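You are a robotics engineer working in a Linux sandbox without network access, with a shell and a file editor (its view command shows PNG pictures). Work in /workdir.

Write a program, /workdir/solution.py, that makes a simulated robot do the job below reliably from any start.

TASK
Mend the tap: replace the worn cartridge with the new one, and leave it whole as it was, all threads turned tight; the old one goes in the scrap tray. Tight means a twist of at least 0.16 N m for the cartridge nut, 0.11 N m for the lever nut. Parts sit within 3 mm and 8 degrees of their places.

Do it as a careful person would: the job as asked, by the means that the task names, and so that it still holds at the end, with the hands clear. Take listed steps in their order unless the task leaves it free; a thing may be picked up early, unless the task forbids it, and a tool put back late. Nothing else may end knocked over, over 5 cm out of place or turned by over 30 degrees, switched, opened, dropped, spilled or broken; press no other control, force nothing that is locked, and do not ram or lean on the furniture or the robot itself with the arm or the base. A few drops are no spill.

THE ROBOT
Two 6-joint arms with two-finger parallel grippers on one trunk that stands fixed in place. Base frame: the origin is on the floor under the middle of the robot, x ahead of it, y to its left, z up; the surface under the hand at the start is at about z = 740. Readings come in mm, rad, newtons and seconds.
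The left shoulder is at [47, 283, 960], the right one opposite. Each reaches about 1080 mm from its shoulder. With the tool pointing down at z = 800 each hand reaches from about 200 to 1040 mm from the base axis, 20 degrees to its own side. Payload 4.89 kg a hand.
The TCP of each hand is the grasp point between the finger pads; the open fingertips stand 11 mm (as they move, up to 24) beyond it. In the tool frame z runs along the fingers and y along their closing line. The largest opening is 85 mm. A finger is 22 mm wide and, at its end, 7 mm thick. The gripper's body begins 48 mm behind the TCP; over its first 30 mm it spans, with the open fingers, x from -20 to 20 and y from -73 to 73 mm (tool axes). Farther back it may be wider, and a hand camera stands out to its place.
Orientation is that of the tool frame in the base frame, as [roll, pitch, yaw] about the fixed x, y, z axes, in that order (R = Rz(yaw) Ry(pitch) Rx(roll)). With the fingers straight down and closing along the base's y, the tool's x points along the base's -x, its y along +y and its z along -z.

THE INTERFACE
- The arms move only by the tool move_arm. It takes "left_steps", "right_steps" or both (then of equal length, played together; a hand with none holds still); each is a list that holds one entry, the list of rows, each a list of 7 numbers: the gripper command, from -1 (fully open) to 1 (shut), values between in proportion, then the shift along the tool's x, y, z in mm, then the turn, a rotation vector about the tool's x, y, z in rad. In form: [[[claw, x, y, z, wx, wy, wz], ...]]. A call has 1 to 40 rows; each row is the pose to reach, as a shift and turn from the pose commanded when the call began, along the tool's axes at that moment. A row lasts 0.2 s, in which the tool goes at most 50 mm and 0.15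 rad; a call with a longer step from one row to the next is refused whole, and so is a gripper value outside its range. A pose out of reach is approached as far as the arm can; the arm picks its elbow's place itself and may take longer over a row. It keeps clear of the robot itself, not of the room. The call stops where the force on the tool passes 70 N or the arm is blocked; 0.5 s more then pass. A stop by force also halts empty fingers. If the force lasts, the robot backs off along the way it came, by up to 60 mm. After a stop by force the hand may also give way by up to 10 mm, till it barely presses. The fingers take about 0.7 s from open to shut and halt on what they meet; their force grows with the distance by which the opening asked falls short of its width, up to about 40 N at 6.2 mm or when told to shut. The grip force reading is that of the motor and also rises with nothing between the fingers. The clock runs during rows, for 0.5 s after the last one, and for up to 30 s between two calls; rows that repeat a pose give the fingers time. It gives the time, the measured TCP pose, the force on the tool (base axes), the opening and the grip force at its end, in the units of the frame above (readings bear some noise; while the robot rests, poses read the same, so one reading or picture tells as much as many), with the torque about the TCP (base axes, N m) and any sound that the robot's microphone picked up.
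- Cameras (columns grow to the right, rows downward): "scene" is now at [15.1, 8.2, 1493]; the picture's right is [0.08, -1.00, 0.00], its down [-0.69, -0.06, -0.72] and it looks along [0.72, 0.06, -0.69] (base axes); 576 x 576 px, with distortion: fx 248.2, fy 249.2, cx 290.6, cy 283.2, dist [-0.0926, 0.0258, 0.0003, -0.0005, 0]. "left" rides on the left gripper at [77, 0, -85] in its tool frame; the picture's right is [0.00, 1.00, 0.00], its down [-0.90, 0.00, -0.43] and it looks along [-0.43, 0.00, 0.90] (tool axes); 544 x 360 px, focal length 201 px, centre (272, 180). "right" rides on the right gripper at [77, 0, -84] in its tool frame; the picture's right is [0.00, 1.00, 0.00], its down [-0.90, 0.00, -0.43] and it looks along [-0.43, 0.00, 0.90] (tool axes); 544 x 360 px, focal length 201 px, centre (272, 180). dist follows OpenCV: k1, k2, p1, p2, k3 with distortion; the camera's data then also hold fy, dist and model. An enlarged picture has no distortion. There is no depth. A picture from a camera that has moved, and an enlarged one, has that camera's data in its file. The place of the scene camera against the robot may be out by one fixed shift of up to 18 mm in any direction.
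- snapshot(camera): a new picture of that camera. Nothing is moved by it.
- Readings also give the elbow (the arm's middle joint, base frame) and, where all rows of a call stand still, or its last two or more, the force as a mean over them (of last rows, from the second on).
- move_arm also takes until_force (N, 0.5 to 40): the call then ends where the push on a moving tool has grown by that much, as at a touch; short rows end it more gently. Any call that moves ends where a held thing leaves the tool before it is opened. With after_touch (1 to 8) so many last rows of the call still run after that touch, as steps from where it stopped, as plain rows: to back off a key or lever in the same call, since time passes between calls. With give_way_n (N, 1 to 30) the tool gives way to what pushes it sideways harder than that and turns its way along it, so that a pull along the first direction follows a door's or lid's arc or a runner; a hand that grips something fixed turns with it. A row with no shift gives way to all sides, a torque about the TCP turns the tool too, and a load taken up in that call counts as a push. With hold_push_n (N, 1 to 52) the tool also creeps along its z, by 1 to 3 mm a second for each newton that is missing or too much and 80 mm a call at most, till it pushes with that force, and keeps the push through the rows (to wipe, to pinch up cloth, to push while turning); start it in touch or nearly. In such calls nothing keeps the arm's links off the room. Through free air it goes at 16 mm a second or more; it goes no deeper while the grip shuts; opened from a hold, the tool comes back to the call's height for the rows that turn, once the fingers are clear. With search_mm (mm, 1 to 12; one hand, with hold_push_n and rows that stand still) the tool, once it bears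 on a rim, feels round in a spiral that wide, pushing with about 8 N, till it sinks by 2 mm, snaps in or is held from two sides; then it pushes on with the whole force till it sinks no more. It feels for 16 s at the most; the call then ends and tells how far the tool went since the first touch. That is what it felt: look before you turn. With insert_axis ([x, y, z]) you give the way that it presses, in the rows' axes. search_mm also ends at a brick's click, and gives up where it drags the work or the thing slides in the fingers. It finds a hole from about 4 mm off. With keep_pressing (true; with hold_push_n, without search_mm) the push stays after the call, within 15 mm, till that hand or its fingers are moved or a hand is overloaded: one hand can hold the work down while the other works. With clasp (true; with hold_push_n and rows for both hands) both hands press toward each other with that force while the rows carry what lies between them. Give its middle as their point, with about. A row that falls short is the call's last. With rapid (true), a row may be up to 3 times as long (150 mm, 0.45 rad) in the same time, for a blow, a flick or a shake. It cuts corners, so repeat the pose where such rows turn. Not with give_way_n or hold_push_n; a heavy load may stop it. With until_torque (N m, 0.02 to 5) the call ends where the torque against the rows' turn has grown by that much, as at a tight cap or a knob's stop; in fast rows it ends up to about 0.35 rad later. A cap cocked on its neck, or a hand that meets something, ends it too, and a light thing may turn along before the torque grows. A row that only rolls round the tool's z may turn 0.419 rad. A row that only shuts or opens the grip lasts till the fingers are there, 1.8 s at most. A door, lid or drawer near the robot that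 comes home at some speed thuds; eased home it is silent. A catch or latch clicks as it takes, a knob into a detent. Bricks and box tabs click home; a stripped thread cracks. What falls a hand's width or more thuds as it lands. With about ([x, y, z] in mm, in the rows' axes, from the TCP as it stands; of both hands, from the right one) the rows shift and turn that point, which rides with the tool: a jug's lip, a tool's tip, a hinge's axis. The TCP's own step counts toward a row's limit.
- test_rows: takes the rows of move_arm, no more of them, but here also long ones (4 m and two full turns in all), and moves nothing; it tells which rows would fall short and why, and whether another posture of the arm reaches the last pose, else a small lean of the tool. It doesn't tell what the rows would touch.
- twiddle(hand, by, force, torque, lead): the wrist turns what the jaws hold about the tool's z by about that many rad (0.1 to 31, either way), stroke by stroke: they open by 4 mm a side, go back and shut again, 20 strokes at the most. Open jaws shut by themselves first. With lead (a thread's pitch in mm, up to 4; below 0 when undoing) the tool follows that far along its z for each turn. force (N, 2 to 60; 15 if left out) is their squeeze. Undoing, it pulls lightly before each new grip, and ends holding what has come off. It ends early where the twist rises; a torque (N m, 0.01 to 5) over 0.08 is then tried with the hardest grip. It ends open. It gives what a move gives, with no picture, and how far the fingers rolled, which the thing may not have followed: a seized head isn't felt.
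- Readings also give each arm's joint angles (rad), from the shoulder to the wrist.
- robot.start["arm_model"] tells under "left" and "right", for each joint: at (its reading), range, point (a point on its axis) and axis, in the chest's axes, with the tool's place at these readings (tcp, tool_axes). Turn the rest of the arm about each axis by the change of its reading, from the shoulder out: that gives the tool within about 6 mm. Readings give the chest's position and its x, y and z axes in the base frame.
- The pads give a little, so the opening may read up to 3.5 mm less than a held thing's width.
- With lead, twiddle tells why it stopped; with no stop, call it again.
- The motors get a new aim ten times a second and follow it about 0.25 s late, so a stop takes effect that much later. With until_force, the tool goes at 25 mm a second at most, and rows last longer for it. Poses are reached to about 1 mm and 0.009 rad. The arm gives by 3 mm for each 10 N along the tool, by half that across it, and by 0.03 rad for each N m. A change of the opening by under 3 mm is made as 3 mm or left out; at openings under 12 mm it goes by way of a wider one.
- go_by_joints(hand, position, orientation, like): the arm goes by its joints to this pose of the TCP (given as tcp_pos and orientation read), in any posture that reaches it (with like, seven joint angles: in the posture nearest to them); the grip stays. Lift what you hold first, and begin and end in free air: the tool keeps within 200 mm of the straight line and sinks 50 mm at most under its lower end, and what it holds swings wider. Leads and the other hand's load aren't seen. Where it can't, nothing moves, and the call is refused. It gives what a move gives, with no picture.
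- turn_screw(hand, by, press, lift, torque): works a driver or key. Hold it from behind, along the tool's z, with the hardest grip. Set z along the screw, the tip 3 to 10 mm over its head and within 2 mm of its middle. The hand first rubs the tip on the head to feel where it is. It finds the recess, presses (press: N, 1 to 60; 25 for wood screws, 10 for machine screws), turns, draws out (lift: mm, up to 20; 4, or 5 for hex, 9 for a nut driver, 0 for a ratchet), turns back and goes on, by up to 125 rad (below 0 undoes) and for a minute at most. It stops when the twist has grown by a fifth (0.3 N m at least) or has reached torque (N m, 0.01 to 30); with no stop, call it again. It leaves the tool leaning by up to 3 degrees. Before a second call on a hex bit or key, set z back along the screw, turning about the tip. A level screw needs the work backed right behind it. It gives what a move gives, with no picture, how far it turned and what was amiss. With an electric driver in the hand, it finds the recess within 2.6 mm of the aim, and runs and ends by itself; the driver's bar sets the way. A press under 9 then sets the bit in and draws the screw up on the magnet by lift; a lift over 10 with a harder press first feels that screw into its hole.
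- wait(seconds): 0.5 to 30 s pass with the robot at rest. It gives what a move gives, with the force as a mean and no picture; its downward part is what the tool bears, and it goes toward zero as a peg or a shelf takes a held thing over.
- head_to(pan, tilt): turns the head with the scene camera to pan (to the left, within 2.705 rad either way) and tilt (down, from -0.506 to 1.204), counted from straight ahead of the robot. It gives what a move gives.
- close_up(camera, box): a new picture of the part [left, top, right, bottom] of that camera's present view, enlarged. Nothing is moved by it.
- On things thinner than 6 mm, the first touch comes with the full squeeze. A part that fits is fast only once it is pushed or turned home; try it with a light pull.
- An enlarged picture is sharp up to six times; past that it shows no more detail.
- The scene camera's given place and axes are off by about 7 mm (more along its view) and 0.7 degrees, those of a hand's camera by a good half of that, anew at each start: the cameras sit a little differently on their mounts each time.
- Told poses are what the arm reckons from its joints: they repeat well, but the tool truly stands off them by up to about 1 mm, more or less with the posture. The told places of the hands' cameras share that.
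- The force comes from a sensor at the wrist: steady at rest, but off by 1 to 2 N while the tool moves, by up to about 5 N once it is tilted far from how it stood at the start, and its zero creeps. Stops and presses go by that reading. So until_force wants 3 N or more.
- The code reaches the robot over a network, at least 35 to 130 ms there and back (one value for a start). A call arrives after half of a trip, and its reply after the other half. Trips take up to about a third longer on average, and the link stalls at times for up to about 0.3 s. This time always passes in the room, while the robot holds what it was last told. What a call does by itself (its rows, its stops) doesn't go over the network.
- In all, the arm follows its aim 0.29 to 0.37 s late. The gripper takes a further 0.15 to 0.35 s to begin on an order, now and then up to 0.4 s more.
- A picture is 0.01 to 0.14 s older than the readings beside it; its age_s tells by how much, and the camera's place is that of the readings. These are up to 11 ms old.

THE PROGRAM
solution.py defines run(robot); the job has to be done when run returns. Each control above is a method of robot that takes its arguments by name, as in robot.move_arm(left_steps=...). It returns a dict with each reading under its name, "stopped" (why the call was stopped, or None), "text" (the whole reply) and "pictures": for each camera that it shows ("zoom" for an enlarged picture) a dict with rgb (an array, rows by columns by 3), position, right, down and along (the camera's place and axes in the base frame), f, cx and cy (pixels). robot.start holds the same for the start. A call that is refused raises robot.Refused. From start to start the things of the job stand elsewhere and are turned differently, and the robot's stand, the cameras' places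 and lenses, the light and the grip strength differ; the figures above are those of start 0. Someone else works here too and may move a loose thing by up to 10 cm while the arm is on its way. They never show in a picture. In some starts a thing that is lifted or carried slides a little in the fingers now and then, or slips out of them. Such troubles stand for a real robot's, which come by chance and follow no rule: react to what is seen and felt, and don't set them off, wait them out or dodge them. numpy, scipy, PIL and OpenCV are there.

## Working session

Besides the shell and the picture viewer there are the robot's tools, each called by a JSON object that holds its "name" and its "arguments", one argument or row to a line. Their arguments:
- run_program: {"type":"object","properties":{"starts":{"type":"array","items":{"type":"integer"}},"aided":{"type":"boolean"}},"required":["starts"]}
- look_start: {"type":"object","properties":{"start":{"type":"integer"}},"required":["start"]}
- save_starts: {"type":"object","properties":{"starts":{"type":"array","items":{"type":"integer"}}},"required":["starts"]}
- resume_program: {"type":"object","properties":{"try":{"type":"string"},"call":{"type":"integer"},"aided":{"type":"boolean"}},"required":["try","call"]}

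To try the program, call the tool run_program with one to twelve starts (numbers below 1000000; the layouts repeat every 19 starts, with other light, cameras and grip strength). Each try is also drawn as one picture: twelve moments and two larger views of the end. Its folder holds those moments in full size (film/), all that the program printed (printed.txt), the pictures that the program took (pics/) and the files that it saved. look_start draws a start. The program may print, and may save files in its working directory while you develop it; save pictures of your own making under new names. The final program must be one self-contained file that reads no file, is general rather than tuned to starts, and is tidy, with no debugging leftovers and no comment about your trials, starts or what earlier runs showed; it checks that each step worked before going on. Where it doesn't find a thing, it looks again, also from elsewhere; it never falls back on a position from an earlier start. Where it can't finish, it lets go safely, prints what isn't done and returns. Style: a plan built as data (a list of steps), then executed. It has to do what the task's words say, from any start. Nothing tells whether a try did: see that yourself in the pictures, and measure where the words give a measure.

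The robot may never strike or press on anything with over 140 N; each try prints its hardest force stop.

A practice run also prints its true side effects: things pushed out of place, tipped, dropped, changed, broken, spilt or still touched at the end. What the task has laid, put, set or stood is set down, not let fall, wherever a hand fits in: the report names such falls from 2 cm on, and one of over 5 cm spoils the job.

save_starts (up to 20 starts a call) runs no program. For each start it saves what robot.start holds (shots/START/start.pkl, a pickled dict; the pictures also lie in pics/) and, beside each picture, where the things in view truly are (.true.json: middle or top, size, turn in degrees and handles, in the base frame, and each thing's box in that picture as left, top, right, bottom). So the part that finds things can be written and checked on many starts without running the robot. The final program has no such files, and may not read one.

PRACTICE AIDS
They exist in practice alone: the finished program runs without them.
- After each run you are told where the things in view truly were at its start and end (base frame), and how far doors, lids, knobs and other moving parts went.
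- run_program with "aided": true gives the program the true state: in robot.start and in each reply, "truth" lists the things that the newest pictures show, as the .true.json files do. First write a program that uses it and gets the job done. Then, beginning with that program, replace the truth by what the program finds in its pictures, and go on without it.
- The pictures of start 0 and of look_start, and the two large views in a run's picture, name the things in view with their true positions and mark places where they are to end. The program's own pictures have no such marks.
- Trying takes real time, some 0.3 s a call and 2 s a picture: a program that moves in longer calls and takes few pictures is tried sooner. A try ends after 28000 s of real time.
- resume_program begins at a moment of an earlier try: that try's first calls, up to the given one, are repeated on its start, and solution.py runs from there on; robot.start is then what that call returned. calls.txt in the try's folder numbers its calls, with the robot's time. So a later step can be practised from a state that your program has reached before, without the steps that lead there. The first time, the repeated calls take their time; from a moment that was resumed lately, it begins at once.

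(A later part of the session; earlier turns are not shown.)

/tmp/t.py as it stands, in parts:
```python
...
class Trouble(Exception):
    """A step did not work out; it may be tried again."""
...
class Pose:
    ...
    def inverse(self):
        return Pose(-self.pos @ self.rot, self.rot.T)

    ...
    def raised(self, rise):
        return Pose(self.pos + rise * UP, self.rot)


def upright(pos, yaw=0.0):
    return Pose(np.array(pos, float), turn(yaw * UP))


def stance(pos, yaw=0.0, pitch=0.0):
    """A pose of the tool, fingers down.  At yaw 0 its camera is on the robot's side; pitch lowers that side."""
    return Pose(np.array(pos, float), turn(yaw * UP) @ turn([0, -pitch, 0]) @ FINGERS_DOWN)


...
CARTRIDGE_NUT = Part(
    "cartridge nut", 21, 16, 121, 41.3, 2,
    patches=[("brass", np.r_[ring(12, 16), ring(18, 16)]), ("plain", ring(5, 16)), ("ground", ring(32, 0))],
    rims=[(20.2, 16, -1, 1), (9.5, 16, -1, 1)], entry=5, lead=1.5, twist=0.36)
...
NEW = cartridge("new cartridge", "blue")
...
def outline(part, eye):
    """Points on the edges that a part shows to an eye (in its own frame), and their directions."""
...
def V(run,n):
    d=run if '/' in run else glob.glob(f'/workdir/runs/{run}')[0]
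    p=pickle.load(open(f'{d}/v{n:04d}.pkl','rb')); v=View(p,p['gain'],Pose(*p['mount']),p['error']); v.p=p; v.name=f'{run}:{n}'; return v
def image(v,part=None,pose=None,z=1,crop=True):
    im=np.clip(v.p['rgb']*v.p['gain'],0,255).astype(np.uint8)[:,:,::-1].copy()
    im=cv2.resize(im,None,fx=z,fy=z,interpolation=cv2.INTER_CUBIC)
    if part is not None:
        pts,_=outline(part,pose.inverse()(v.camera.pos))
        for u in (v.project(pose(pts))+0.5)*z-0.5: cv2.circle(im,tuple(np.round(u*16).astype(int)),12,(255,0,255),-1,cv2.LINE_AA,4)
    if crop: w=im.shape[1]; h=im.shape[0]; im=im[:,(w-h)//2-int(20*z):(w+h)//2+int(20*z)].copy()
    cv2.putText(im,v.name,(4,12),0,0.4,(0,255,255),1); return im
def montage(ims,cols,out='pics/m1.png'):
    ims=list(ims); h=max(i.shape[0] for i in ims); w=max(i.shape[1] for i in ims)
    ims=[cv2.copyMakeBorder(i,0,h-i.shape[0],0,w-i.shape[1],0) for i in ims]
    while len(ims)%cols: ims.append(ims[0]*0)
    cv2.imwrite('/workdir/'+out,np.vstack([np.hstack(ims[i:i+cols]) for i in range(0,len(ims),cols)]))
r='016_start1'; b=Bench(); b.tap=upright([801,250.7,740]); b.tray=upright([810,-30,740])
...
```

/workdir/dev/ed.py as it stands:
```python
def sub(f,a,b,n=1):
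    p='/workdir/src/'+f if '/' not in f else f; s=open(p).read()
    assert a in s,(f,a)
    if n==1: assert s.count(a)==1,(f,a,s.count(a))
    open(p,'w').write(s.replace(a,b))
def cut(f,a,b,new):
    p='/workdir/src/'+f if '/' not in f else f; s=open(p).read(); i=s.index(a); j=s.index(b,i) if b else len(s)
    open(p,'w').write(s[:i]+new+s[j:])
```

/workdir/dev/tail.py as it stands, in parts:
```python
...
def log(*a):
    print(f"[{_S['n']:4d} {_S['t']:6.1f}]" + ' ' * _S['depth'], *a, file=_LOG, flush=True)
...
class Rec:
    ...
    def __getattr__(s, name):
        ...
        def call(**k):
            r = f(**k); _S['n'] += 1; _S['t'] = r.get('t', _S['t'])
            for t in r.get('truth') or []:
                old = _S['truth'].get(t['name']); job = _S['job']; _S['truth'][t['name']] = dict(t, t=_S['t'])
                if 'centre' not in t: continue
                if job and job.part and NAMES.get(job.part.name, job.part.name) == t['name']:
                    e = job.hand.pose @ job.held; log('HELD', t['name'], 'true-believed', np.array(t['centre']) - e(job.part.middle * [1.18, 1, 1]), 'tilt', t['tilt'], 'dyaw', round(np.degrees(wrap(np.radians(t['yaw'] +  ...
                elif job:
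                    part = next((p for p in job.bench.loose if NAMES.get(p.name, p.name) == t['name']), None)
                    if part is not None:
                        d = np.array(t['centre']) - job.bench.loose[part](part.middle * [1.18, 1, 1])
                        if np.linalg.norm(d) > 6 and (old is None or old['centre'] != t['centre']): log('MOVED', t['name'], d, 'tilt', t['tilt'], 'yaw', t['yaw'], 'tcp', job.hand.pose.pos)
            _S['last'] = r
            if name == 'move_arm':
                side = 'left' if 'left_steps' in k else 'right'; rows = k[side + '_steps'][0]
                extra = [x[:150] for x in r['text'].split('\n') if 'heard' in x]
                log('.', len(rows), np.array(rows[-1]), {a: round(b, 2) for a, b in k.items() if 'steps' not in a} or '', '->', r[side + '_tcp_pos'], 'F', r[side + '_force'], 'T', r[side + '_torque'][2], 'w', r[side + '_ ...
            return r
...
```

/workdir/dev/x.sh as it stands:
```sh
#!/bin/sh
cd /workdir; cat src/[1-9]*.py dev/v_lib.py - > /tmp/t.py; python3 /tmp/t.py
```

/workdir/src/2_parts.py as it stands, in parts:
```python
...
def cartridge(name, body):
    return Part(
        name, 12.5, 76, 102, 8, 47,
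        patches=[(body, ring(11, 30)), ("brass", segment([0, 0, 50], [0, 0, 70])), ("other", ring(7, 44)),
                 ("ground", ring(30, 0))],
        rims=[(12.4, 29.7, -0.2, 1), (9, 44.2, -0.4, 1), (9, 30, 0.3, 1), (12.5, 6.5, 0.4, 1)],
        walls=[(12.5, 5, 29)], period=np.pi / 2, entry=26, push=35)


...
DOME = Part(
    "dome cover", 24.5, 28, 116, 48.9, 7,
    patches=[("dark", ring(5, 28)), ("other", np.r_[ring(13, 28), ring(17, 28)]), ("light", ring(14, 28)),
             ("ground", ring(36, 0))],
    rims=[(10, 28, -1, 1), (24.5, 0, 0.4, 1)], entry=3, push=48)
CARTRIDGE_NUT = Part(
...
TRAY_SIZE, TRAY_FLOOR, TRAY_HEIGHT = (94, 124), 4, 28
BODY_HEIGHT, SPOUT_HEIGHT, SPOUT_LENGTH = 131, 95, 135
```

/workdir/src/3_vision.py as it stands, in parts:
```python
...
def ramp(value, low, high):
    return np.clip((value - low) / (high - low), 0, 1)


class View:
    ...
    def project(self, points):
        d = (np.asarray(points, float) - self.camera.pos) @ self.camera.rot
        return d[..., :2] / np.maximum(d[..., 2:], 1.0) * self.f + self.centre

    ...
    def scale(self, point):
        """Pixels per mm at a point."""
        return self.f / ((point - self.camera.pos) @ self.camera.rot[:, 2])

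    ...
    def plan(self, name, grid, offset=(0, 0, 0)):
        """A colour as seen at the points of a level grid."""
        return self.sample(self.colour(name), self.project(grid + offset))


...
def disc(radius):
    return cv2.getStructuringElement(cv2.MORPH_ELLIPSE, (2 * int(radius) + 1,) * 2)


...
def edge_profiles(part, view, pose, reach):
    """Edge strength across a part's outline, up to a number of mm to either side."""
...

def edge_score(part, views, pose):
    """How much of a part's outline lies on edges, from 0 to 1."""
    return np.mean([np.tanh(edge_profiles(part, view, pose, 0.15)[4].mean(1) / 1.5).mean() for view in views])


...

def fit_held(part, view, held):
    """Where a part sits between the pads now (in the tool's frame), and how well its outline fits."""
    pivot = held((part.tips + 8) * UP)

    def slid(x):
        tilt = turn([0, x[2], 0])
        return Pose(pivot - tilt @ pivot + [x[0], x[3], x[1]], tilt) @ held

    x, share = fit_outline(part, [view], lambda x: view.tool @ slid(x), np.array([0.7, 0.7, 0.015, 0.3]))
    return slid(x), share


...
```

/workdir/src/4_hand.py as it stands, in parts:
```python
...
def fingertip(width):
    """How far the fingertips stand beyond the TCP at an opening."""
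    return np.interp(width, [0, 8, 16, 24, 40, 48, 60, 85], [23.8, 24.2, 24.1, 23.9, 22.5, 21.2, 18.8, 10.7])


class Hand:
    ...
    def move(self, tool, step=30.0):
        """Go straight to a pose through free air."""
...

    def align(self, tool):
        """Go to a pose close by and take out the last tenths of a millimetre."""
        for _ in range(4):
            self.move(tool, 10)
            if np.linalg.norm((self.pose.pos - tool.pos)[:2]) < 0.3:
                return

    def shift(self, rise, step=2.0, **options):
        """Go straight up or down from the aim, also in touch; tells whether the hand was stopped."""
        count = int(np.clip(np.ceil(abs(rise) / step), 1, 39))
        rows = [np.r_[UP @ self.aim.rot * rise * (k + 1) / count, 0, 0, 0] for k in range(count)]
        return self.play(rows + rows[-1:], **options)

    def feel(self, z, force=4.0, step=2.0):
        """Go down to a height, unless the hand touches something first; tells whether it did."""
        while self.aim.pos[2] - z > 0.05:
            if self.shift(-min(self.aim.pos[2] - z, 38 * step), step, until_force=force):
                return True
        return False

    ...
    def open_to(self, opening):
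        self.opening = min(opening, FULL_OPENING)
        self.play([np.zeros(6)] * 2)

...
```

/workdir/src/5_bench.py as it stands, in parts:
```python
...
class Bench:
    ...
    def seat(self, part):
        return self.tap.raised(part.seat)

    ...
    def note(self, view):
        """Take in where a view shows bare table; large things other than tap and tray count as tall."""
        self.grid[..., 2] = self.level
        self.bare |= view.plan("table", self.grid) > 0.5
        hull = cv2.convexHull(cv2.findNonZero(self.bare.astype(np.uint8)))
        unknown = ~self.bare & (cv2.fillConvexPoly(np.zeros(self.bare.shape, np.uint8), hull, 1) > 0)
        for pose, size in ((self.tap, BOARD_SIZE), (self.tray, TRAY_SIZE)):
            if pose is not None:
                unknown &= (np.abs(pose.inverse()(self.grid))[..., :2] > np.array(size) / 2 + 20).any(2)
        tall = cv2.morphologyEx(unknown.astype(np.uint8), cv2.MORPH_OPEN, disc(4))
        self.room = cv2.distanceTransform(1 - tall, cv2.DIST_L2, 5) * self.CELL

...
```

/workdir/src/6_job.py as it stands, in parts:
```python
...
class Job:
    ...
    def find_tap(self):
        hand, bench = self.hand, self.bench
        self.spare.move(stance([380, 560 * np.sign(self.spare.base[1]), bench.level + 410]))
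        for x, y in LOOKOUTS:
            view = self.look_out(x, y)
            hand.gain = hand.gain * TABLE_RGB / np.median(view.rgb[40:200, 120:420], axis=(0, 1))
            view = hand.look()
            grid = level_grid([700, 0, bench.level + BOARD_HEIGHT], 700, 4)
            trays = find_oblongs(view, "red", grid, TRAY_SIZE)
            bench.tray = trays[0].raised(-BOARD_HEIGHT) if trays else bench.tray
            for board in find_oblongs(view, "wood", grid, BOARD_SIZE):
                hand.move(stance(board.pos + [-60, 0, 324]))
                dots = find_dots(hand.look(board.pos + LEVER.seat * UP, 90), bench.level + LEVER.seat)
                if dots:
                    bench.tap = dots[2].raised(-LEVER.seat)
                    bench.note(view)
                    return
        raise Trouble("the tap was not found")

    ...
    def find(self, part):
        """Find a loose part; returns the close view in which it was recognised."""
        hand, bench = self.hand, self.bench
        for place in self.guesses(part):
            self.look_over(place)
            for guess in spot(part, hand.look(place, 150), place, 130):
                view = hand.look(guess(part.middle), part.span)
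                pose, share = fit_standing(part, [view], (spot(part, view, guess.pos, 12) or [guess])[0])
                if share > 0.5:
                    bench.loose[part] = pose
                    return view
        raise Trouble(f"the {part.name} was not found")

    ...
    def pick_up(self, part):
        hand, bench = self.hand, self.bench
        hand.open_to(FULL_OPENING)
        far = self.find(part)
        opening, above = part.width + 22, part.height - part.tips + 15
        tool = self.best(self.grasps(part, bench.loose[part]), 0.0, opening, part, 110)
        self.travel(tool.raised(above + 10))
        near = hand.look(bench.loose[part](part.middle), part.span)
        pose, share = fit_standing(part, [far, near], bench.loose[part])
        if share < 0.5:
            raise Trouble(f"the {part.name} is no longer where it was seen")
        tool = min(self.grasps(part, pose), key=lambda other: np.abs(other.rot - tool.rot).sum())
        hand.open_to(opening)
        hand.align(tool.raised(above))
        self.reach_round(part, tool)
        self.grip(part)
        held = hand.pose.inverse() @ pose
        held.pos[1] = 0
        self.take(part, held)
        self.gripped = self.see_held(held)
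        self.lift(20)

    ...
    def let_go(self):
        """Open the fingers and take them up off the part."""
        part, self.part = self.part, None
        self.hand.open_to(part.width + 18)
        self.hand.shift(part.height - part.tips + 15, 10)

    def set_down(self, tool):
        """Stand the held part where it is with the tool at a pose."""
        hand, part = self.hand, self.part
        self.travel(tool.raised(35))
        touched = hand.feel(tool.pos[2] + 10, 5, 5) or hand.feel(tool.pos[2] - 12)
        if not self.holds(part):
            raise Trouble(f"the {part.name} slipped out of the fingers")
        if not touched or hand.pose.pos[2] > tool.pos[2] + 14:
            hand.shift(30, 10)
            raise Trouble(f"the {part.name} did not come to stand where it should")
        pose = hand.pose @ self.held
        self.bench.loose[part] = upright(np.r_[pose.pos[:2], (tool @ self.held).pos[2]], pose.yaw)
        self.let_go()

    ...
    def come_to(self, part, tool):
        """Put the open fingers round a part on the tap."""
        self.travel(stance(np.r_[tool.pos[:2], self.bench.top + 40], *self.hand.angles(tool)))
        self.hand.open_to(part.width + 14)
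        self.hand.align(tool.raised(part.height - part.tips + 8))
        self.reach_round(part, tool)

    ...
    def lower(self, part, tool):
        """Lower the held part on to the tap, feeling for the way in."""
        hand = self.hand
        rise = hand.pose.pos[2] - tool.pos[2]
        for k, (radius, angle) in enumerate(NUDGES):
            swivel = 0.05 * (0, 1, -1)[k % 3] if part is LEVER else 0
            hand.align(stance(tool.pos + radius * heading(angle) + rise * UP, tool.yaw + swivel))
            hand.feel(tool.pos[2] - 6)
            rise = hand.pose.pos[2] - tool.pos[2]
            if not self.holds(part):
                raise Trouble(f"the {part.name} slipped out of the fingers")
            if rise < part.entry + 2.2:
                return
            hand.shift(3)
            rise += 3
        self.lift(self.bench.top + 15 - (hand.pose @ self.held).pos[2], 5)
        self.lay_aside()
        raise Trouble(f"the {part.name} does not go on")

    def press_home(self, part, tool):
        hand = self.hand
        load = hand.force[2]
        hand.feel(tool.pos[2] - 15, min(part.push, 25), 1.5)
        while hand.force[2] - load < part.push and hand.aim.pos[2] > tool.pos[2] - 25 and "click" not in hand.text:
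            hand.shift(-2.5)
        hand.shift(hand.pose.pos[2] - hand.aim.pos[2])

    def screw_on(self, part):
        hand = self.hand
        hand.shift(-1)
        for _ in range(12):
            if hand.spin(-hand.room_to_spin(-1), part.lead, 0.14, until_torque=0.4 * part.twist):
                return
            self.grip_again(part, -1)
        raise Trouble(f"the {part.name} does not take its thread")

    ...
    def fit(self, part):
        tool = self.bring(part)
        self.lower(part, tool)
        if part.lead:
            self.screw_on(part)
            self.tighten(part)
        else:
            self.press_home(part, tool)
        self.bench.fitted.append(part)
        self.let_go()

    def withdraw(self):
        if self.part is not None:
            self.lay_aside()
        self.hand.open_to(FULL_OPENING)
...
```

View /workdir/pics/m1.png

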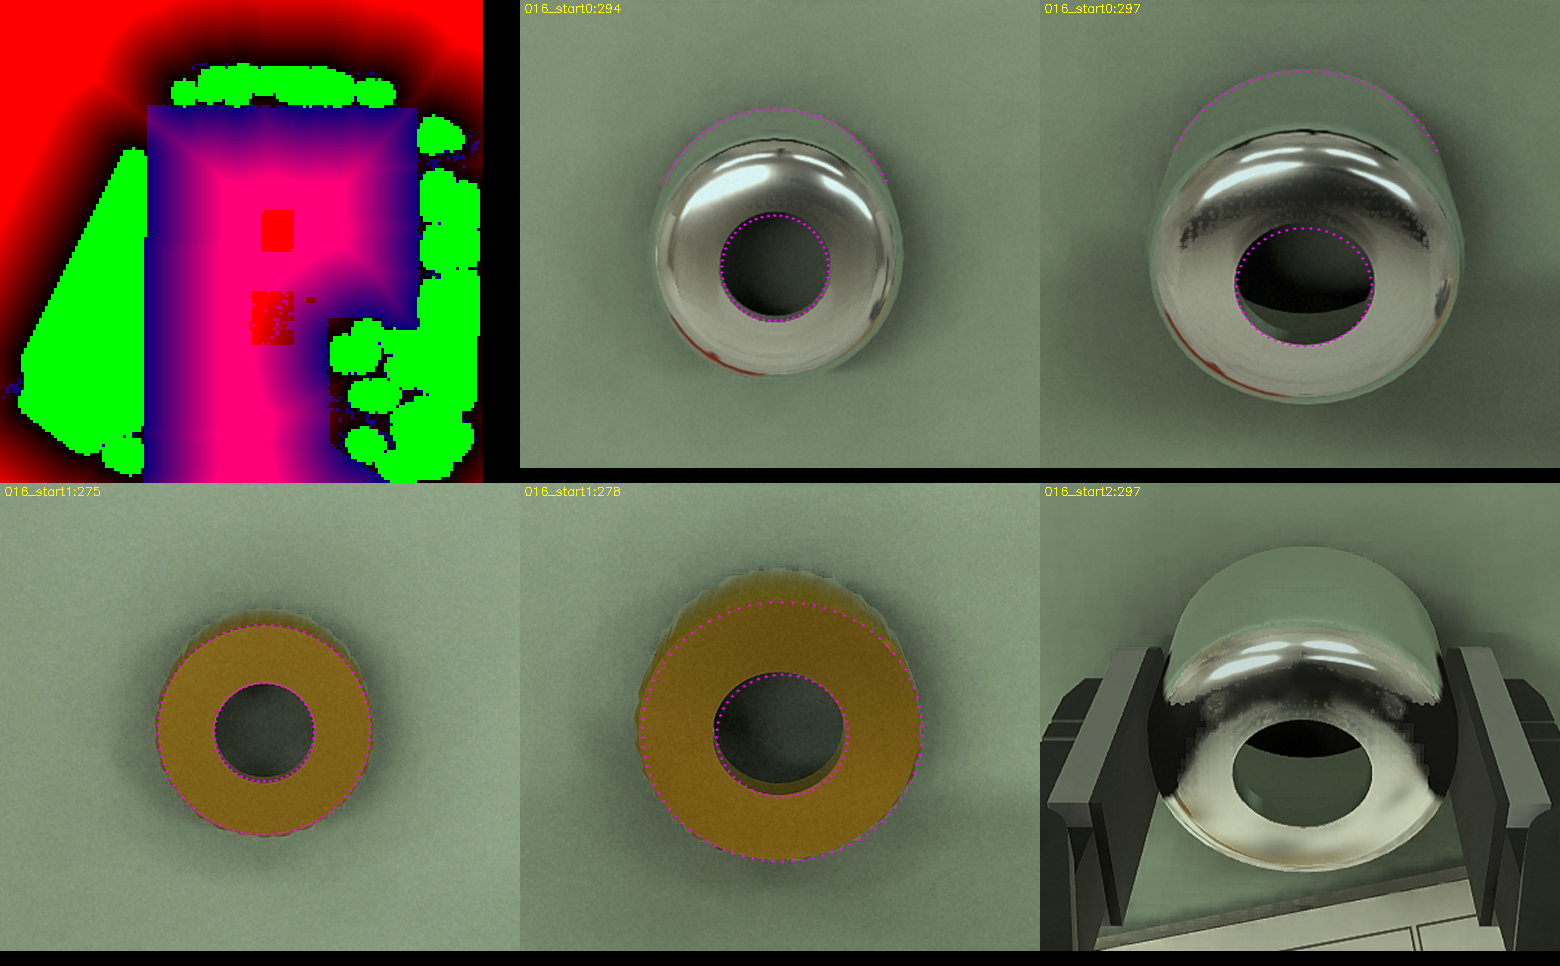

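```bash
cd /workdir/dev; python3 - <<'EOF'
from ed import *
sub('5_bench.py','''        self.bare |= view.plan("table", self.grid) > 0.5
''','''        table = cv2.morphologyEx((view.plan("table", self.grid) > 0.5).astype(np.uint8), cv2.MORPH_OPEN, disc(1))
        labels = cv2.connectedComponents(table)[1]
        self.bare |= labels == 1 + np.bincount(labels.ravel(), minlength=2)[1:].argmax()
''')
sub('2_parts.py','rims=[(10, 28, -1, 1), (24.5, 0, 0.4, 1)], entry=3, push=48','rims=[(10.1, 28, -1, 1)], entry=3, push=47')
sub('2_parts.py','entry=26, push=35','entry=26, push=40')
cut('3_vision.py','def edge_score','def fit_held','''def edge_score(part, view, pose):
    """How much of a part's outline lies on edges, from 0 to 1."""
    return np.tanh(edge_profiles(part, view, pose, 0.15)[4].mean(1) / 1.5).mean()


def fit_outline(part, view, pose_at, slack, reaches=(2.5, 1.6, 1.0, 0.6, 0.4)):
    """Move a part's outline on to the edges in a view.

    pose_at turns a vector of offsets into a pose; slack tells how large each is likely to be.
    Returns the offsets and the share of the outline that found an edge."""
    x = np.zeros(len(slack))
    for reach in reaches:
        points, pixels, normals, ticks, strength = edge_profiles(part, view, pose_at(x), reach)
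        crests = np.zeros_like(strength)
        crests[:, 1:-1] = strength[:, 1:-1] * (strength[:, 1:-1] >= np.maximum(strength[:, :-2], strength[:, 2:]))
        best = (np.sqrt(crests) * np.exp(-(ticks / reach) ** 2)).argmax(1)
        weights = ramp(crests[np.arange(len(best)), best], 0.3, 1.0)

        def misses(offsets):
            pose = pose_at(offsets)
            across = ((view.project(pose(points)) - pixels) * normals).sum(1) / view.scale(pose.pos)
            return np.r_[weights * (across - ticks[best]), 0.1 * offsets / slack]

        fit = least_squares(misses, x, loss="cauchy", f_scale=reach / 3, x_scale=slack)
        x = fit.x
    return x, np.mean((weights > 0.5) & (np.abs(fit.fun[:len(weights)]) < 0.3))


def fit_standing(part, view, guess):
    """The exact pose of a part that stands near a guess, and how well its outline fits."""
    def pose_at(x):
        return upright(guess.pos + [x[0], x[1], 0], guess.yaw + (x[2] if part.period else 0))

    slack = np.array([3, 3, 0.05])
    x, share = fit_outline(part, view, pose_at, slack)
    if part.period == np.pi / 2:
        guess = max((upright(pose_at(x).pos, yaw) for yaw in np.radians(np.arange(-45, 45, 1.5))),
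                    key=lambda pose: edge_score(part, view, pose))
        x, share = fit_outline(part, view, pose_at, slack, (0.8, 0.5, 0.4))
    return pose_at(x), share


''')
sub('3_vision.py','fit_outline(part, [view], lambda','fit_outline(part, view, lambda')
cut('4_hand.py','    def align','    def shift','')
sub('6_job.py','hand.align(tool.raised(above))','hand.move(tool.raised(above), 10)')
sub('6_job.py','self.hand.align(tool.raised(part.height - part.tips + 8))','self.hand.move(tool.raised(part.height - part.tips + 8), 10)')
sub('6_job.py','hand.align(stance(','hand.move(stance(')
sub('6_job.py','''        """Find a loose part; returns the close view in which it was recognised."""
''','')
sub('6_job.py','fit_standing(part, [view], (spot','fit_standing(part, view, (spot')
sub('6_job.py','''                if share > 0.5:
                    bench.loose[part] = pose
                    return view
''','''                if share > 0.45:
                    bench.loose[part] = pose
                    return
''')
sub('6_job.py','far = self.find(part)','self.find(part)')
sub('6_job.py','''fit_standing(part, [far, near], bench.loose[part])
        if share < 0.5:''','''fit_standing(part, near, bench.loose[part])
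        if share < 0.45:''')
sub('6_job.py','''        self.bench.loose[part] = upright(np.r_[pose.pos[:2], (tool @ self.held).pos[2]], pose.yaw)
''','''        expected = (tool @ self.held).pos[2]
        self.bench.loose[part] = upright(np.r_[pose.pos[:2], pose.pos[2] if abs(pose.pos[2] - expected) < 2 else expected],
                                         pose.yaw)
''')
sub('6_job.py','part.lead, 0.14, until','part.lead, 0.145, until')
cut('6_job.py','    def press_home','    def screw_on','''    def press(self, z, force):
        """Push down with a force, towards a height; tells whether the hand got there."""
        hand = self.hand
        load = hand.force[2]
        hand.feel(z - 12, min(force, 20), 1.5)
        while hand.force[2] - load < force and hand.aim.pos[2] > z - 30:
            hand.shift(-3)
        there = hand.pose.pos[2] < z + 2
        hand.shift(0.9 * (hand.pose.pos[2] - hand.aim.pos[2]))
        return there

    def press_home(self, part, tool):
        """Push the held part to its seat.  The smooth dome would slide between the pads: it is pressed from above."""
        hand = self.hand
        if part is DOME:
            self.let_go()
            hand.open_to(DOME_SHOULDER)
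            tool = tool.raised(part.height - part.tips + fingertip(DOME_SHOULDER) - fingertip(part.width))
        if not self.press(tool.pos[2], part.push):
            raise Trouble(f"the {part.name} does not go home")

''')
sub('2_parts.py','BODY_HEIGHT, SPOUT','DOME_SHOULDER = 24      # the opening at which the fingertips stand on the dome, round its hole\nBODY_HEIGHT, SPOUT')
sub('6_job.py','''        self.bench.fitted.append(part)
        self.let_go()
''','''        self.bench.fitted.append(part)
        if self.part:
            self.let_go()
        else:
            self.hand.shift(45, 10)
''')
sub('/workdir/dev/tail.py',"for t in r.get('truth') or []:","for t in (r.get('truth') or []) if name in ('snapshot', 'close_up') else []:")
EOF
cd ..; dev/build.sh
cat > dev/sum.py <<'EOF'
import sys,glob,re
run=sys.argv[1]; pat=sys.argv[2] if len(sys.argv)>2 else r'MOVED|TROUBLE|Traceback|Error|leaves|left the|thud|crack'; N=int(sys.argv[3]) if len(sys.argv)>3 else 8
for d in sorted(glob.glob(f'/workdir/runs/{run}_start*'),key=lambda s:int(s.split('start')[1])):
    out=[];last=None
    for l in open(d+'/log.txt'):
        if re.search(pat,l):
            l=re.sub(r' +',' ',l.strip()); l=re.sub(r'\. \d+ \[.*?\] .*?->','->',l); l=re.sub(r'TRUE@\d+','T',l)
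            key=l.split(']')[0]+('T' if 'TROUBLE' in l else l)
            if key!=last: out.append(l[:int(sys.argv[4]) if len(sys.argv)>4 else 170])
            last=key
    if out: print('==',d.split('/')[-1],len(out)); print('\n'.join(out[:N]))
EOF
```

```text
1129 /tmp/clean.py
```

{"name": "run_program", "arguments": {
  "starts": [1,3,4,5,6,7,8,13],
  "aided": true
}}

```text
start 1: the program ran to its end; ended at 970 s after 583 calls; force stops 0; side effects: none; picture: runs/017_start1/film.png
truly, at the start (base frame, mm): new cartridge middle [923.0, 191.0, 778.0], turned 88.0 degrees; mixer lever middle [764.0, 250.0, 898.0], turned -90.0 degrees; dome cover middle [800.0, 250.0, 870.0], turned -90.0 degrees; lever nut middle [800.0, 250.0, 916.0], turned -90.0 degrees; scrap top [810.0, -30.0, 744.0], turned -90.0 degrees
truly, at the end (base frame, mm): new cartridge middle [801.0, 250.0, 880.0], turned 91.0 degrees; mixer lever middle [595.0, 111.0, 751.0], turned -92.0 degrees; cartridge nut middle [529.0, 249.0, 748.0], turned -75.0 degrees; dome cover middle [619.0, 369.0, 754.0], turned -91.0 degrees; worn cartridge middle [805.0, -28.0, 782.0], turned -105.0 degrees; scrap top [810.0, -30.0, 744.0], turned -90.0 degrees; scrap tray middle [810.0, -30.0, 754.0], turned -90.0 degrees
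screw the cartridge nut tight: the cartridge nut does not go on
screw the cartridge nut tight: the cartridge nut does not go on
screw the cartridge nut tight: the cartridge nut does not go on
screw the cartridge nut tight: the cartridge nut does not go on
Not done: screw the cartridge nut tight; press on the dome cover; put on the lever; screw the lever nut tight; take the hand away
t 969.9 calls 583

start 3: the program ran to its end; ended at 380 s after 216 calls; force stops 0; side effects: mx worn is still touched; picture: runs/017_start3/film.png
truly, at the start (base frame, mm): new cartridge middle [808.0, 1.0, 778.0], turned -121.0 degrees; mixer lever middle [664.0, 50.0, 898.0], turned -90.0 degrees; dome cover middle [700.0, 50.0, 870.0], turned -90.0 degrees; lever nut middle [700.0, 50.0, 916.0], turned -90.0 degrees; scrap top [710.0, -230.0, 744.0], turned -90.0 degrees; scrap tray middle [710.0, -230.0, 754.0], turned -90.0 degrees
truly, at the end (base frame, mm): new cartridge middle [808.0, 1.0, 778.0], turned -121.0 degrees; mixer lever middle [494.0, 190.0, 751.0], turned -90.0 degrees; cartridge nut middle [430.0, 51.0, 748.0], turned 78.0 degrees; dome cover middle [520.0, -80.0, 754.0], turned -89.0 degrees; lever nut middle [690.0, 261.0, 747.0], turned 47.0 degrees; worn cartridge middle [707.0, -215.0, 875.0], turned -107.0 degrees; scrap top [710.0, -230.0, 744.0], turned -90.0 degrees; scrap tray middle [710.0, -230.0, 754.0], turned -90.0 degrees
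put the worn cartridge in the scrap tray: the worn cartridge did not come to stand where it should
put the worn cartridge in the scrap tray: the worn cartridge did not come to stand where it should
put the worn cartridge in the scrap tray: the worn cartridge did not come to stand where it should
put the worn cartridge in the scrap tray: the worn cartridge did not come to stand where it should
Not done: put the worn cartridge in the scrap tray; push in the new cartridge; screw the cartridge nut tight; press on the dome cover; put on the lever; screw the lever nut tight; take the hand away
t 380.3 calls 216

start 4: the program ran to its end; ended at 842 s after 478 calls; force stops 0; side effects: none; picture: runs/017_start4/film.png
truly, at the start (base frame, mm): new cartridge middle [668.0, 55.0, 778.0], turned 171.0 degrees; mixer lever middle [814.0, 200.0, 898.0], turned -90.0 degrees; dome cover middle [850.0, 200.0, 870.0], turned -90.0 degrees; lever nut middle [850.0, 200.0, 916.0], turned -90.0 degrees; scrap top [834.0, -3.0, 744.0], turned -170.0 degrees
truly, at the end (base frame, mm): new cartridge middle [850.0, 199.0, 880.0], turned 179.0 degrees; mixer lever middle [815.0, 200.0, 898.0], turned -91.0 degrees; dome cover middle [850.0, 200.0, 870.0], turned -90.0 degrees; lever nut middle [850.0, 200.0, 916.0], turned 176.0 degrees; worn cartridge middle [834.0, -4.0, 782.0], turned -105.0 degrees; scrap top [834.0, -3.0, 744.0], turned -170.0 degrees
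The tap is mended.
t 842.3 calls 478

start 5: the program ran to its end; ended at 962 s after 547 calls; force stops 0; side effects: none; picture: runs/017_start5/film.png
truly, at the start (base frame, mm): new cartridge middle [523.0, -99.0, 778.0], turned -71.0 degrees; mixer lever middle [664.0, 50.0, 898.0], turned -90.0 degrees; dome cover middle [700.0, 50.0, 870.0], turned -90.0 degrees; lever nut middle [700.0, 50.0, 916.0], turned -90.0 degrees; scrap top [710.0, -230.0, 744.0], turned -90.0 degrees
truly, at the end (base frame, mm): new cartridge middle [701.0, 49.0, 880.0], turned -92.0 degrees; mixer lever middle [493.0, 190.0, 751.0], turned -90.0 degrees; cartridge nut middle [544.0, -182.0, 748.0], turned 31.0 degrees; dome cover middle [439.0, 9.0, 754.0], turned -89.0 degrees; lever nut middle [700.0, 261.0, 747.0], turned 48.0 degrees; worn cartridge middle [707.0, -232.0, 782.0], turned -120.0 degrees; scrap top [710.0, -230.0, 744.0], turned -90.0 degrees; scrap tray middle [710.0, -230.0, 754.0], turned -90.0 degrees
screw the cartridge nut tight: the cartridge nut does not go on
screw the cartridge nut tight: the cartridge nut does not go on
screw the cartridge nut tight: the cartridge nut does not go on
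screw the cartridge nut tight: the cartridge nut does not go on
Not done: screw the cartridge nut tight; press on the dome cover; put on the lever; screw the lever nut tight; take the hand away
t 962.0 calls 547

start 6: the program ran to its end; ended at 773 s after 420 calls; force stops 0; side effects: none; picture: runs/017_start6/film.png
truly, at the start (base frame, mm): new cartridge middle [577.0, -135.0, 778.0], turned -43.0 degrees; mixer lever middle [664.0, 50.0, 898.0], turned -90.0 degrees; dome cover middle [700.0, 50.0, 870.0], turned -90.0 degrees; lever nut middle [700.0, 50.0, 916.0], turned -90.0 degrees; scrap top [744.0, -117.0, 744.0], turned -170.0 degrees; scrap tray middle [744.0, -117.0, 754.0], turned -170.0 degrees; tap leaflet middle [895.0, 207.0, 873.0], turned -89.0 degrees
truly, at the end (base frame, mm): new cartridge middle [701.0, 50.0, 880.0], turned 1.0 degrees; mixer lever middle [665.0, 50.0, 898.0], turned -90.0 degrees; dome cover middle [700.0, 50.0, 870.0], turned -83.0 degrees; lever nut middle [700.0, 50.0, 916.0], turned 166.0 degrees; worn cartridge middle [744.0, -116.0, 782.0], turned -121.0 degrees; scrap top [744.0, -117.0, 744.0], turned -170.0 degrees
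push in the new cartridge: the hand was stopped on its way
The tap is mended.
t 772.9 calls 420

start 7: the program ran to its end; ended at 203 s after 118 calls; force stops 0; side effects: mx lever is still touched; picture: runs/017_start7/film.png
truly, at the start (base frame, mm): new cartridge middle [817.0, -22.0, 778.0], turned 78.0 degrees; mixer lever middle [714.0, 150.0, 898.0], turned -90.0 degrees; dome cover middle [750.0, 150.0, 870.0], turned -90.0 degrees; lever nut middle [750.0, 150.0, 916.0], turned -90.0 degrees; scrap top [651.0, -95.0, 744.0], turned -73.0 degrees; scrap tray middle [651.0, -95.0, 754.0], turned -73.0 degrees
truly, at the end (base frame, mm): new cartridge middle [817.0, -22.0, 778.0], turned 78.0 degrees; mixer lever middle [532.0, 280.0, 781.0], turned -90.0 degrees; dome cover middle [750.0, 150.0, 870.0], turned -90.0 degrees; worn cartridge middle [750.0, 150.0, 880.0], turned -90.0 degrees; scrap top [651.0, -95.0, 744.0], turned -73.0 degrees; scrap tray middle [651.0, -95.0, 754.0], turned -73.0 degrees; tap leaflet middle [945.0, 454.0, 873.0], turned -90.0 degrees
lift off the lever: the lever did not come to stand where it should
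lift off the lever: the lever did not come to stand where it should
lift off the lever: the lever did not come to stand where it should
lift off the lever: the lever did not come to stand where it should
Not done: lift off the lever; pull off the dome cover; unscrew the cartridge nut; put the worn cartridge in the scrap tray; push in the new cartridge; screw the cartridge nut tight; press on the dome cover; put on the lever; screw the lever nut tight; take the hand away
t 202.9 calls 118

start 8: the program ran to its end; ended at 1122 s after 707 calls; force stops 0; side effects: none; picture: runs/017_start8/film.png
truly, at the start (base frame, mm): new cartridge middle [507.0, 7.0, 778.0], turned 53.0 degrees; mixer lever middle [614.0, 200.0, 898.0], turned -90.0 degrees; dome cover middle [650.0, 200.0, 870.0], turned -90.0 degrees; lever nut middle [650.0, 200.0, 916.0], turned -90.0 degrees; scrap top [660.0, -80.0, 744.0], turned -90.0 degrees
truly, at the end (base frame, mm): new cartridge middle [651.0, 200.0, 880.0], turned 89.0 degrees; mixer lever middle [455.0, 349.0, 751.0], turned -90.0 degrees; cartridge nut middle [809.0, 229.0, 748.0], turned 105.0 degrees; dome cover middle [419.0, 108.0, 754.0], turned -89.0 degrees; lever nut middle [599.0, 410.0, 747.0], turned 46.0 degrees; worn cartridge middle [662.0, -80.0, 782.0], turned -119.0 degrees; scrap top [660.0, -80.0, 744.0], turned -90.0 degrees; scrap tray middle [660.0, -80.0, 754.0], turned -90.0 degrees; tap leaflet middle [833.0, 593.0, 873.0], turned -98.0 degrees
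screw the cartridge nut tight: the cartridge nut keeps sliding in the fingers
screw the cartridge nut tight: the cartridge nut keeps sliding in the fingers
screw the cartridge nut tight: the cartridge nut keeps sliding in the fingers
screw the cartridge nut tight: the cartridge nut keeps sliding in the fingers
Not done: screw the cartridge nut tight; press on the dome cover; put on the lever; screw the lever nut tight; take the hand away
t 1122.4 calls 707

start 13: the program ran to its end; ended at 819 s after 450 calls; force stops 0; side effects: none; picture: runs/017_start13/film.png
truly, at the start (base frame, mm): new cartridge middle [957.0, 122.0, 778.0], turned -23.0 degrees; mixer lever middle [814.0, 200.0, 898.0], turned -90.0 degrees; dome cover middle [850.0, 200.0, 870.0], turned -90.0 degrees; lever nut middle [850.0, 200.0, 916.0], turned -90.0 degrees; scrap top [700.0, 109.0, 744.0], turned 35.0 degrees
truly, at the end (base frame, mm): new cartridge middle [851.0, 200.0, 880.0], turned 2.0 degrees; mixer lever middle [815.0, 199.0, 898.0], turned -88.0 degrees; dome cover middle [850.0, 200.0, 870.0], turned -90.0 degrees; lever nut middle [850.0, 200.0, 916.0], turned 159.0 degrees; worn cartridge middle [703.0, 112.0, 782.0], turned -105.0 degrees; scrap top [700.0, 109.0, 744.0], turned 35.0 degrees
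The tap is mended.
t 818.6 calls 450
```

```bash
cd /workdir; python3 dev/sum.py 017 'MOVED|TROUBLE|Traceback|thud|crack' 3 150; c(){ sed 's/  */ /g; s/stopped in row/STOP/; s/(left hand): the//; s/TRUE@[0-9]*/T/' | cut -c1-${1:-175}; }; echo; echo S3; sed -n '/> set_down.*P(\[ *7[01][0-9].* -2[23]/,$p' runs/017_start3/log.txt | grep -v '> travel' | head -6 | c; echo S7; sed -n '/> remove  lever$/,$p' runs/017_start7/log.txt | sed -n '/> set_down/,$p' | grep -v '> travel' | head -8 | c; echo S6; grep -B3 -m1 'TROUBLE' runs/017_start6/log.txt | c 260
```

```text
== 017_start1 4
[ 307 536.2] ! TROUBLE lower the cartridge nut does not go on
[ 383 653.7] ! TROUBLE lower the cartridge nut does not go on
[ 507 853.3] ! TROUBLE lower the cartridge nut does not go on
== 017_start3 4
[ 192 329.5] ! TROUBLE set_down the worn cartridge did not come to stand where it should
[ 200 346.6] ! TROUBLE set_down the worn cartridge did not come to stand where it should
[ 208 363.4] ! TROUBLE set_down the worn cartridge did not come to stand where it should
== 017_start5 4
[ 310 560.4] ! TROUBLE lower the cartridge nut does not go on
[ 389 693.8] ! TROUBLE lower the cartridge nut does not go on
[ 468 827.9] ! TROUBLE lower the cartridge nut does not go on
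== 017_start6 1
[ 191 345.0] ! TROUBLE travel the hand was stopped on its way
== 017_start7 4
[ 106 183.6] ! TROUBLE set_down the lever did not come to stand where it should
[ 110 190.1] ! TROUBLE set_down the lever did not come to stand where it should
[ 114 196.6] ! TROUBLE set_down the lever did not come to stand where it should
== 017_start8 4
[ 330 573.1] ! TROUBLE bring the cartridge nut keeps sliding in the fingers
[ 456 755.4] ! TROUBLE bring the cartridge nut keeps sliding in the fingers
[ 582 940.7] ! TROUBLE bring the cartridge nut keeps sliding in the fingers

S3
[ 187 317.6] > set_down P([ 713.95 -228.15 817.5 ] y59.9 t17.2)
[ 188 319.5] . 18 [ 1. -7.44 4.45 172.55 0.12 0.35 -1.58] -> [689.3, -216.6, 981.2] F [0.3, 0.0, 0.1] T -0.01 w 8.0 q 0.494 
[ 189 320.4] . 8 [ 1. -16.58 -6.97 63.27 0.07 0.15 -0.6 ] -> [688.4, -216.0, 979.0] F [0.7, 0.1, 0.0] T 0.01 w 8.0 q 0.511 
[ 190 324.9] . 19 [ 1. -11.23 4.71 87.41 0. 0. 0. ] {'until_force': 5} -> [704.2, -213.1, 892.4] F [0.0, 0.2, 0.5] T 0.0 w 8.0 q 0.497 
[ 191 328.0] . 12 [ 1. -2.8 1.17 21.79 0. 0. 0. ] {'until_force': 4.0} -> [708.6, -212.6, 870.9] F [0.3, 0.6, 0.1] T 0.01 w 8.0 q 0.494 
[ 192 329.5] . 4 [ 1. 3.82 -1.6 -29.71 0. 0. 0. ] -> [702.7, -213.2, 900.3] F [0.4, 0.4, -0.4] T 0.01 w 8.0 q 0.499 
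S7
[ 102 175.3] > set_down P([570.16 280.16 765.3 ] y0.2 t0.1)
[ 103 178.2] . 9 [ 1. 178.56 131.28 8.27 -0. 0. -0. ] -> [569.6, 280.2, 949.3] F [1.0, 0.8, -1.8] T 0.0 w 46.8 q 0.014 
[ 104 180.2] . 6 [ 1. -0.13 0.1 149.5 -0. 0. -0. ] -> [571.1, 280.1, 799.7] F [1.3, 0.9, -1.7] T 0.01 w 46.8 q 0.014 
[ 105 182.0] . 6 [ 1. 0.02 0.02 24.7 0. 0. 0. ] {'until_force': 5} -> [571.0, 280.3, 783.8] F [1.6, 1.0, -1.9] T -0.01 w 46.8 q 0.014 STOP 6  force on the tool changed by as m
[ 106 183.6] . 4 [ 1. -0.06 -0.05 -30. 0. 0. 0. ] -> [571.1, 280.1, 813.5] F [0.3, 0.7, -1.9] T 0.0 w 46.8 q 0.014 
[ 106 183.6] ! TROUBLE set_down the lever did not come to stand where it should
[ 106 183.6] ! TROUBLE lay_aside the lever did not come to stand where it should
[ 106 183.6] ! TROUBLE remove the lever did not come to stand where it should
S6
[ 190 343.5] . 4 [ 1. 0.02 0.01 -20. 0. 0. 0. ] -> [577.6, -134.8, 831.5] F [-0.1, -0.1, -0.4] T 0.01 w 8.0 q -0.079 
[ 190 343.5] > travel P([700.39 50.61 954.5 ] y0.4 t0.1)
[ 191 345.0] . 5 [ 1. 0.12 0.04 -120. 0. 0. 0. ] -> [577.4, -134.8, 951.7] F [-0.3, 0.2, -0.2] T 0.01 w 0.0 q -0.079 STOP 5  held thing left the tool; the commanded pose is now the measured one 
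[ 191 345.0] ! TROUBLE travel the hand was stopped on its way
```

```bash
cd /workdir; c(){ sed 's/  */ /g; s/stopped in row/STOP/; s/(left hand): the//; s/TRUE@[0-9]*/T/' | cut -c1-${1:-175}; }; for s in 1 5; do echo S$s; sed -n '/> fit  cartridge nut/,$p' runs/017_start$s/log.txt | grep 'HELD\|see_held =\|> lower\|until_force.: 4\|fit_standing' | sed 's/\. [0-9]* \[.*->/->/' | head -11 | c 150; done; echo S8;  sed -n '/> fit  cartridge nut/,$p' runs/017_start8/log.txt | grep 'HELD\|see_held =\|reach_round\|> set_down' | head -10 | c 150
```

```text
S1
[ 236 426.7] < fit_standing cartridge nut V236 P([529.1 249.48 740.01] y-0.0 t0.0) = [P([530.33 251.33 740.01] y-0.0 t0.0),0.89] T c[529.0, 250.0, 748
[ 239 430.3] < fit_standing cartridge nut V239 P([530.33 251.33 740.01] y-0.0 t0.0) = [P([530.78 251.03 740.01] y-0.0 t0.0),0.97] T c[529.0, 250.0, 74
[ 244 438.1] HELD cartridge nut true-believed [-1.78 -0.54 -0.01] tilt 0 dyaw -0.0
[ 244 438.1] < see_held = [P([ 0.16 0.53 24.49] y0.3 t0.1),0.88,0.69] 
[ 249 448.2] HELD cartridge nut true-believed [ 1.59 -0.33 0.29] tilt 0 dyaw 0.0
[ 249 448.2] < see_held = [P([ 0.21 0.53 24.44] y0.3 t0.2),0.99,0.05] 
[ 249 448.2] > lower cartridge nut P([801.4 250.66 885.89] y154.9 t0.3)
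[ 251 456.2] -> [801.7, 250.8, 899.7] F [-0.1, -0.1, 0.5] T 0.01 w 42.1 q 2.751 STOP 31  force on the tool changed by as much as was asked; the comman
[ 254 460.3] -> [801.6, 250.9, 899.8] F [0.0, 0.3, 0.6] T 0.01 w 42.1 q 2.747 STOP 4  force on the tool changed by as much as was asked; the commanded
[ 257 464.2] -> [800.3, 250.6, 899.2] F [-0.3, -0.1, 0.3] T 0.01 w 42.1 q 2.751 STOP 4  force on the tool changed by as much as was asked; the command
[ 260 468.1] -> [802.1, 250.8, 899.6] F [0.1, 0.1, 0.7] T 0.01 w 42.1 q 2.754 STOP 4  force on the tool changed by as much as was asked; the commanded
S5
[ 237 437.8] < fit_standing cartridge nut V237 P([579.8 319.45 739.21] y-0.0 t0.0) = [P([581.38 320.99 739.21] y-0.0 t0.0),0.67] T c[580.0, 321.0, 748
[ 240 441.6] < fit_standing cartridge nut V240 P([581.38 320.99 739.21] y-0.0 t0.0) = [P([581.46 321.08 739.21] y-0.0 t0.0),0.96] T c[580.0, 321.0, 74
[ 245 449.6] HELD cartridge nut true-believed [-1.46 0.44 0.79] tilt 0 dyaw 0.0
[ 245 449.6] < see_held = [P([-0.31 -0.02 24.19] y0.2 t0.3),0.91,0.26] 
[ 250 459.6] HELD cartridge nut true-believed [ 1.69 -1.37 0.99] tilt 0 dyaw -0.0
[ 250 459.6] < see_held = [P([-0.4 -0.02 24.32] y0.2 t0.1),0.98,0.06] 
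[ 250 459.6] > lower cartridge nut P([701.42 49.7 885.09] y138.0 t0.3)
[ 252 467.8] -> [701.3, 50.0, 898.6] F [0.2, -0.2, 1.0] T 0.0 w 42.0 q 2.747 STOP 31  force on the tool changed by as much as was asked; the commanded
[ 255 471.9] -> [702.6, 49.7, 898.7] F [0.3, -0.8, 0.8] T 0.0 w 42.0 q 2.749 STOP 4  force on the tool changed by as much as was asked; the commanded 
[ 258 476.0] -> [700.9, 50.2, 898.3] F [0.1, -0.5, 1.0] T 0.02 w 42.0 q 2.758 STOP 4  force on the tool changed by as much as was asked; the commanded
[ 261 480.1] -> [700.6, 49.8, 898.3] F [0.1, -0.8, 0.7] T 0.0 w 42.0 q 2.749 STOP 4  force on the tool changed by as much as was asked; the commanded 
S8
[ 215 404.9] > reach_round cartridge nut P([808.65 231.29 766.49] y-0.0 t8.6)
[ 218 410.0] HELD cartridge nut true-believed [-1.79 -1.64 -0.71] tilt 0 dyaw 0.0
[ 218 410.0] < see_held = [P([ 1.82 0.78 26.21] y-0.1 t8.9),0.97,0.92] 
[ 219 411.8] > set_down P([807.81 229.96 766.99] y-0.1 t8.7)
[ 236 435.6] > reach_round cartridge nut P([807.02 230.25 766.59] y-0.0 t8.6)
[ 239 440.8] HELD cartridge nut true-believed [-1.16 -1.45 -0.81] tilt 0 dyaw 0.0
[ 239 440.8] < see_held = [P([ 1.56 0.79 25.29] y-0.3 t8.9),0.96,0.99] 
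[ 240 442.5] > set_down P([807.94 230.05 766.09] y-0.3 t8.7)
[ 257 466.1] > reach_round cartridge nut P([807.6 230. 766.59] y-0.0 t8.6)
[ 260 470.6] HELD cartridge nut true-believed [-0.74 -1.18 -0.81] tilt 0 dyaw -0.0
```

```bash
cd /workdir; grep -A14 -m1 'TROUBLE' runs/017_start6/log.txt | grep 'MOVED\|fit_standing\|< spot' | sed 's/  */ /g' | cut -c1-200; ls runs/017_start7/film | tr '\n' ' '; dev/x.sh <<'EOF'
ims=[]
for r,n,t in (('017_start1',249,[801.4,250.66,842]),('017_start5',250,[701.42,49.7,842])):
    v=V(r,n); im=image(v,CARTRIDGE_NUT,v.tool@Pose(*v.p['held']),1.3,crop=False)
    pts,_=outline(NEW,upright(t).inverse()(v.camera.pos))
    for u in (v.project(upright(t)(pts))+0.5)*1.3-0.5: cv2.circle(im,tuple(np.round(u).astype(int)),1,(255,255,0),-1)
    ims.append(im)
f=cv2.imread('runs/017_start7/film.png'); print(f.shape)
g=sorted(glob.glob('runs/017_start7/film/*'))
ims.append(cv2.resize(f[f.shape[0]*3//5:],None,fx=707*2/f.shape[1],fy=707*2/f.shape[1])[:, :707]); ims.append(cv2.resize(f[f.shape[0]*3//5:],None,fx=707*2/f.shape[1],fy=707*2/f.shape[1])[:, 707:])
montage(ims,2)
EOF
```

```text
[ 195 350.2] < spot new cartridge V195 [ 577.51 -134.95 740.2 ] = [P([ 576.32 -132.59 740.2 ] y-0.0 t0.0)] TRUE@350 c[576.0, -134.0, 778.0] z[740.0, 816.0] y-41.0 tilt0
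[ 196 350.2] < spot new cartridge V196 [ 576.32 -132.59 740.2 ] = [P([ 577.32 -132.59 740.2 ] y-0.0 t0.0)] TRUE@350 c[576.0, -134.0, 778.0] z[740.0, 816.0] y-41.0 tilt0
00_0s.png 01_19s.png 02_33s.png 03_50s.png 04_63s.png 05_80s.png 06_95s.png 07_117s.png 08_131s.png 09_155s.png 10_173s.png 11_203s.png (1000, 1280, 3)
```

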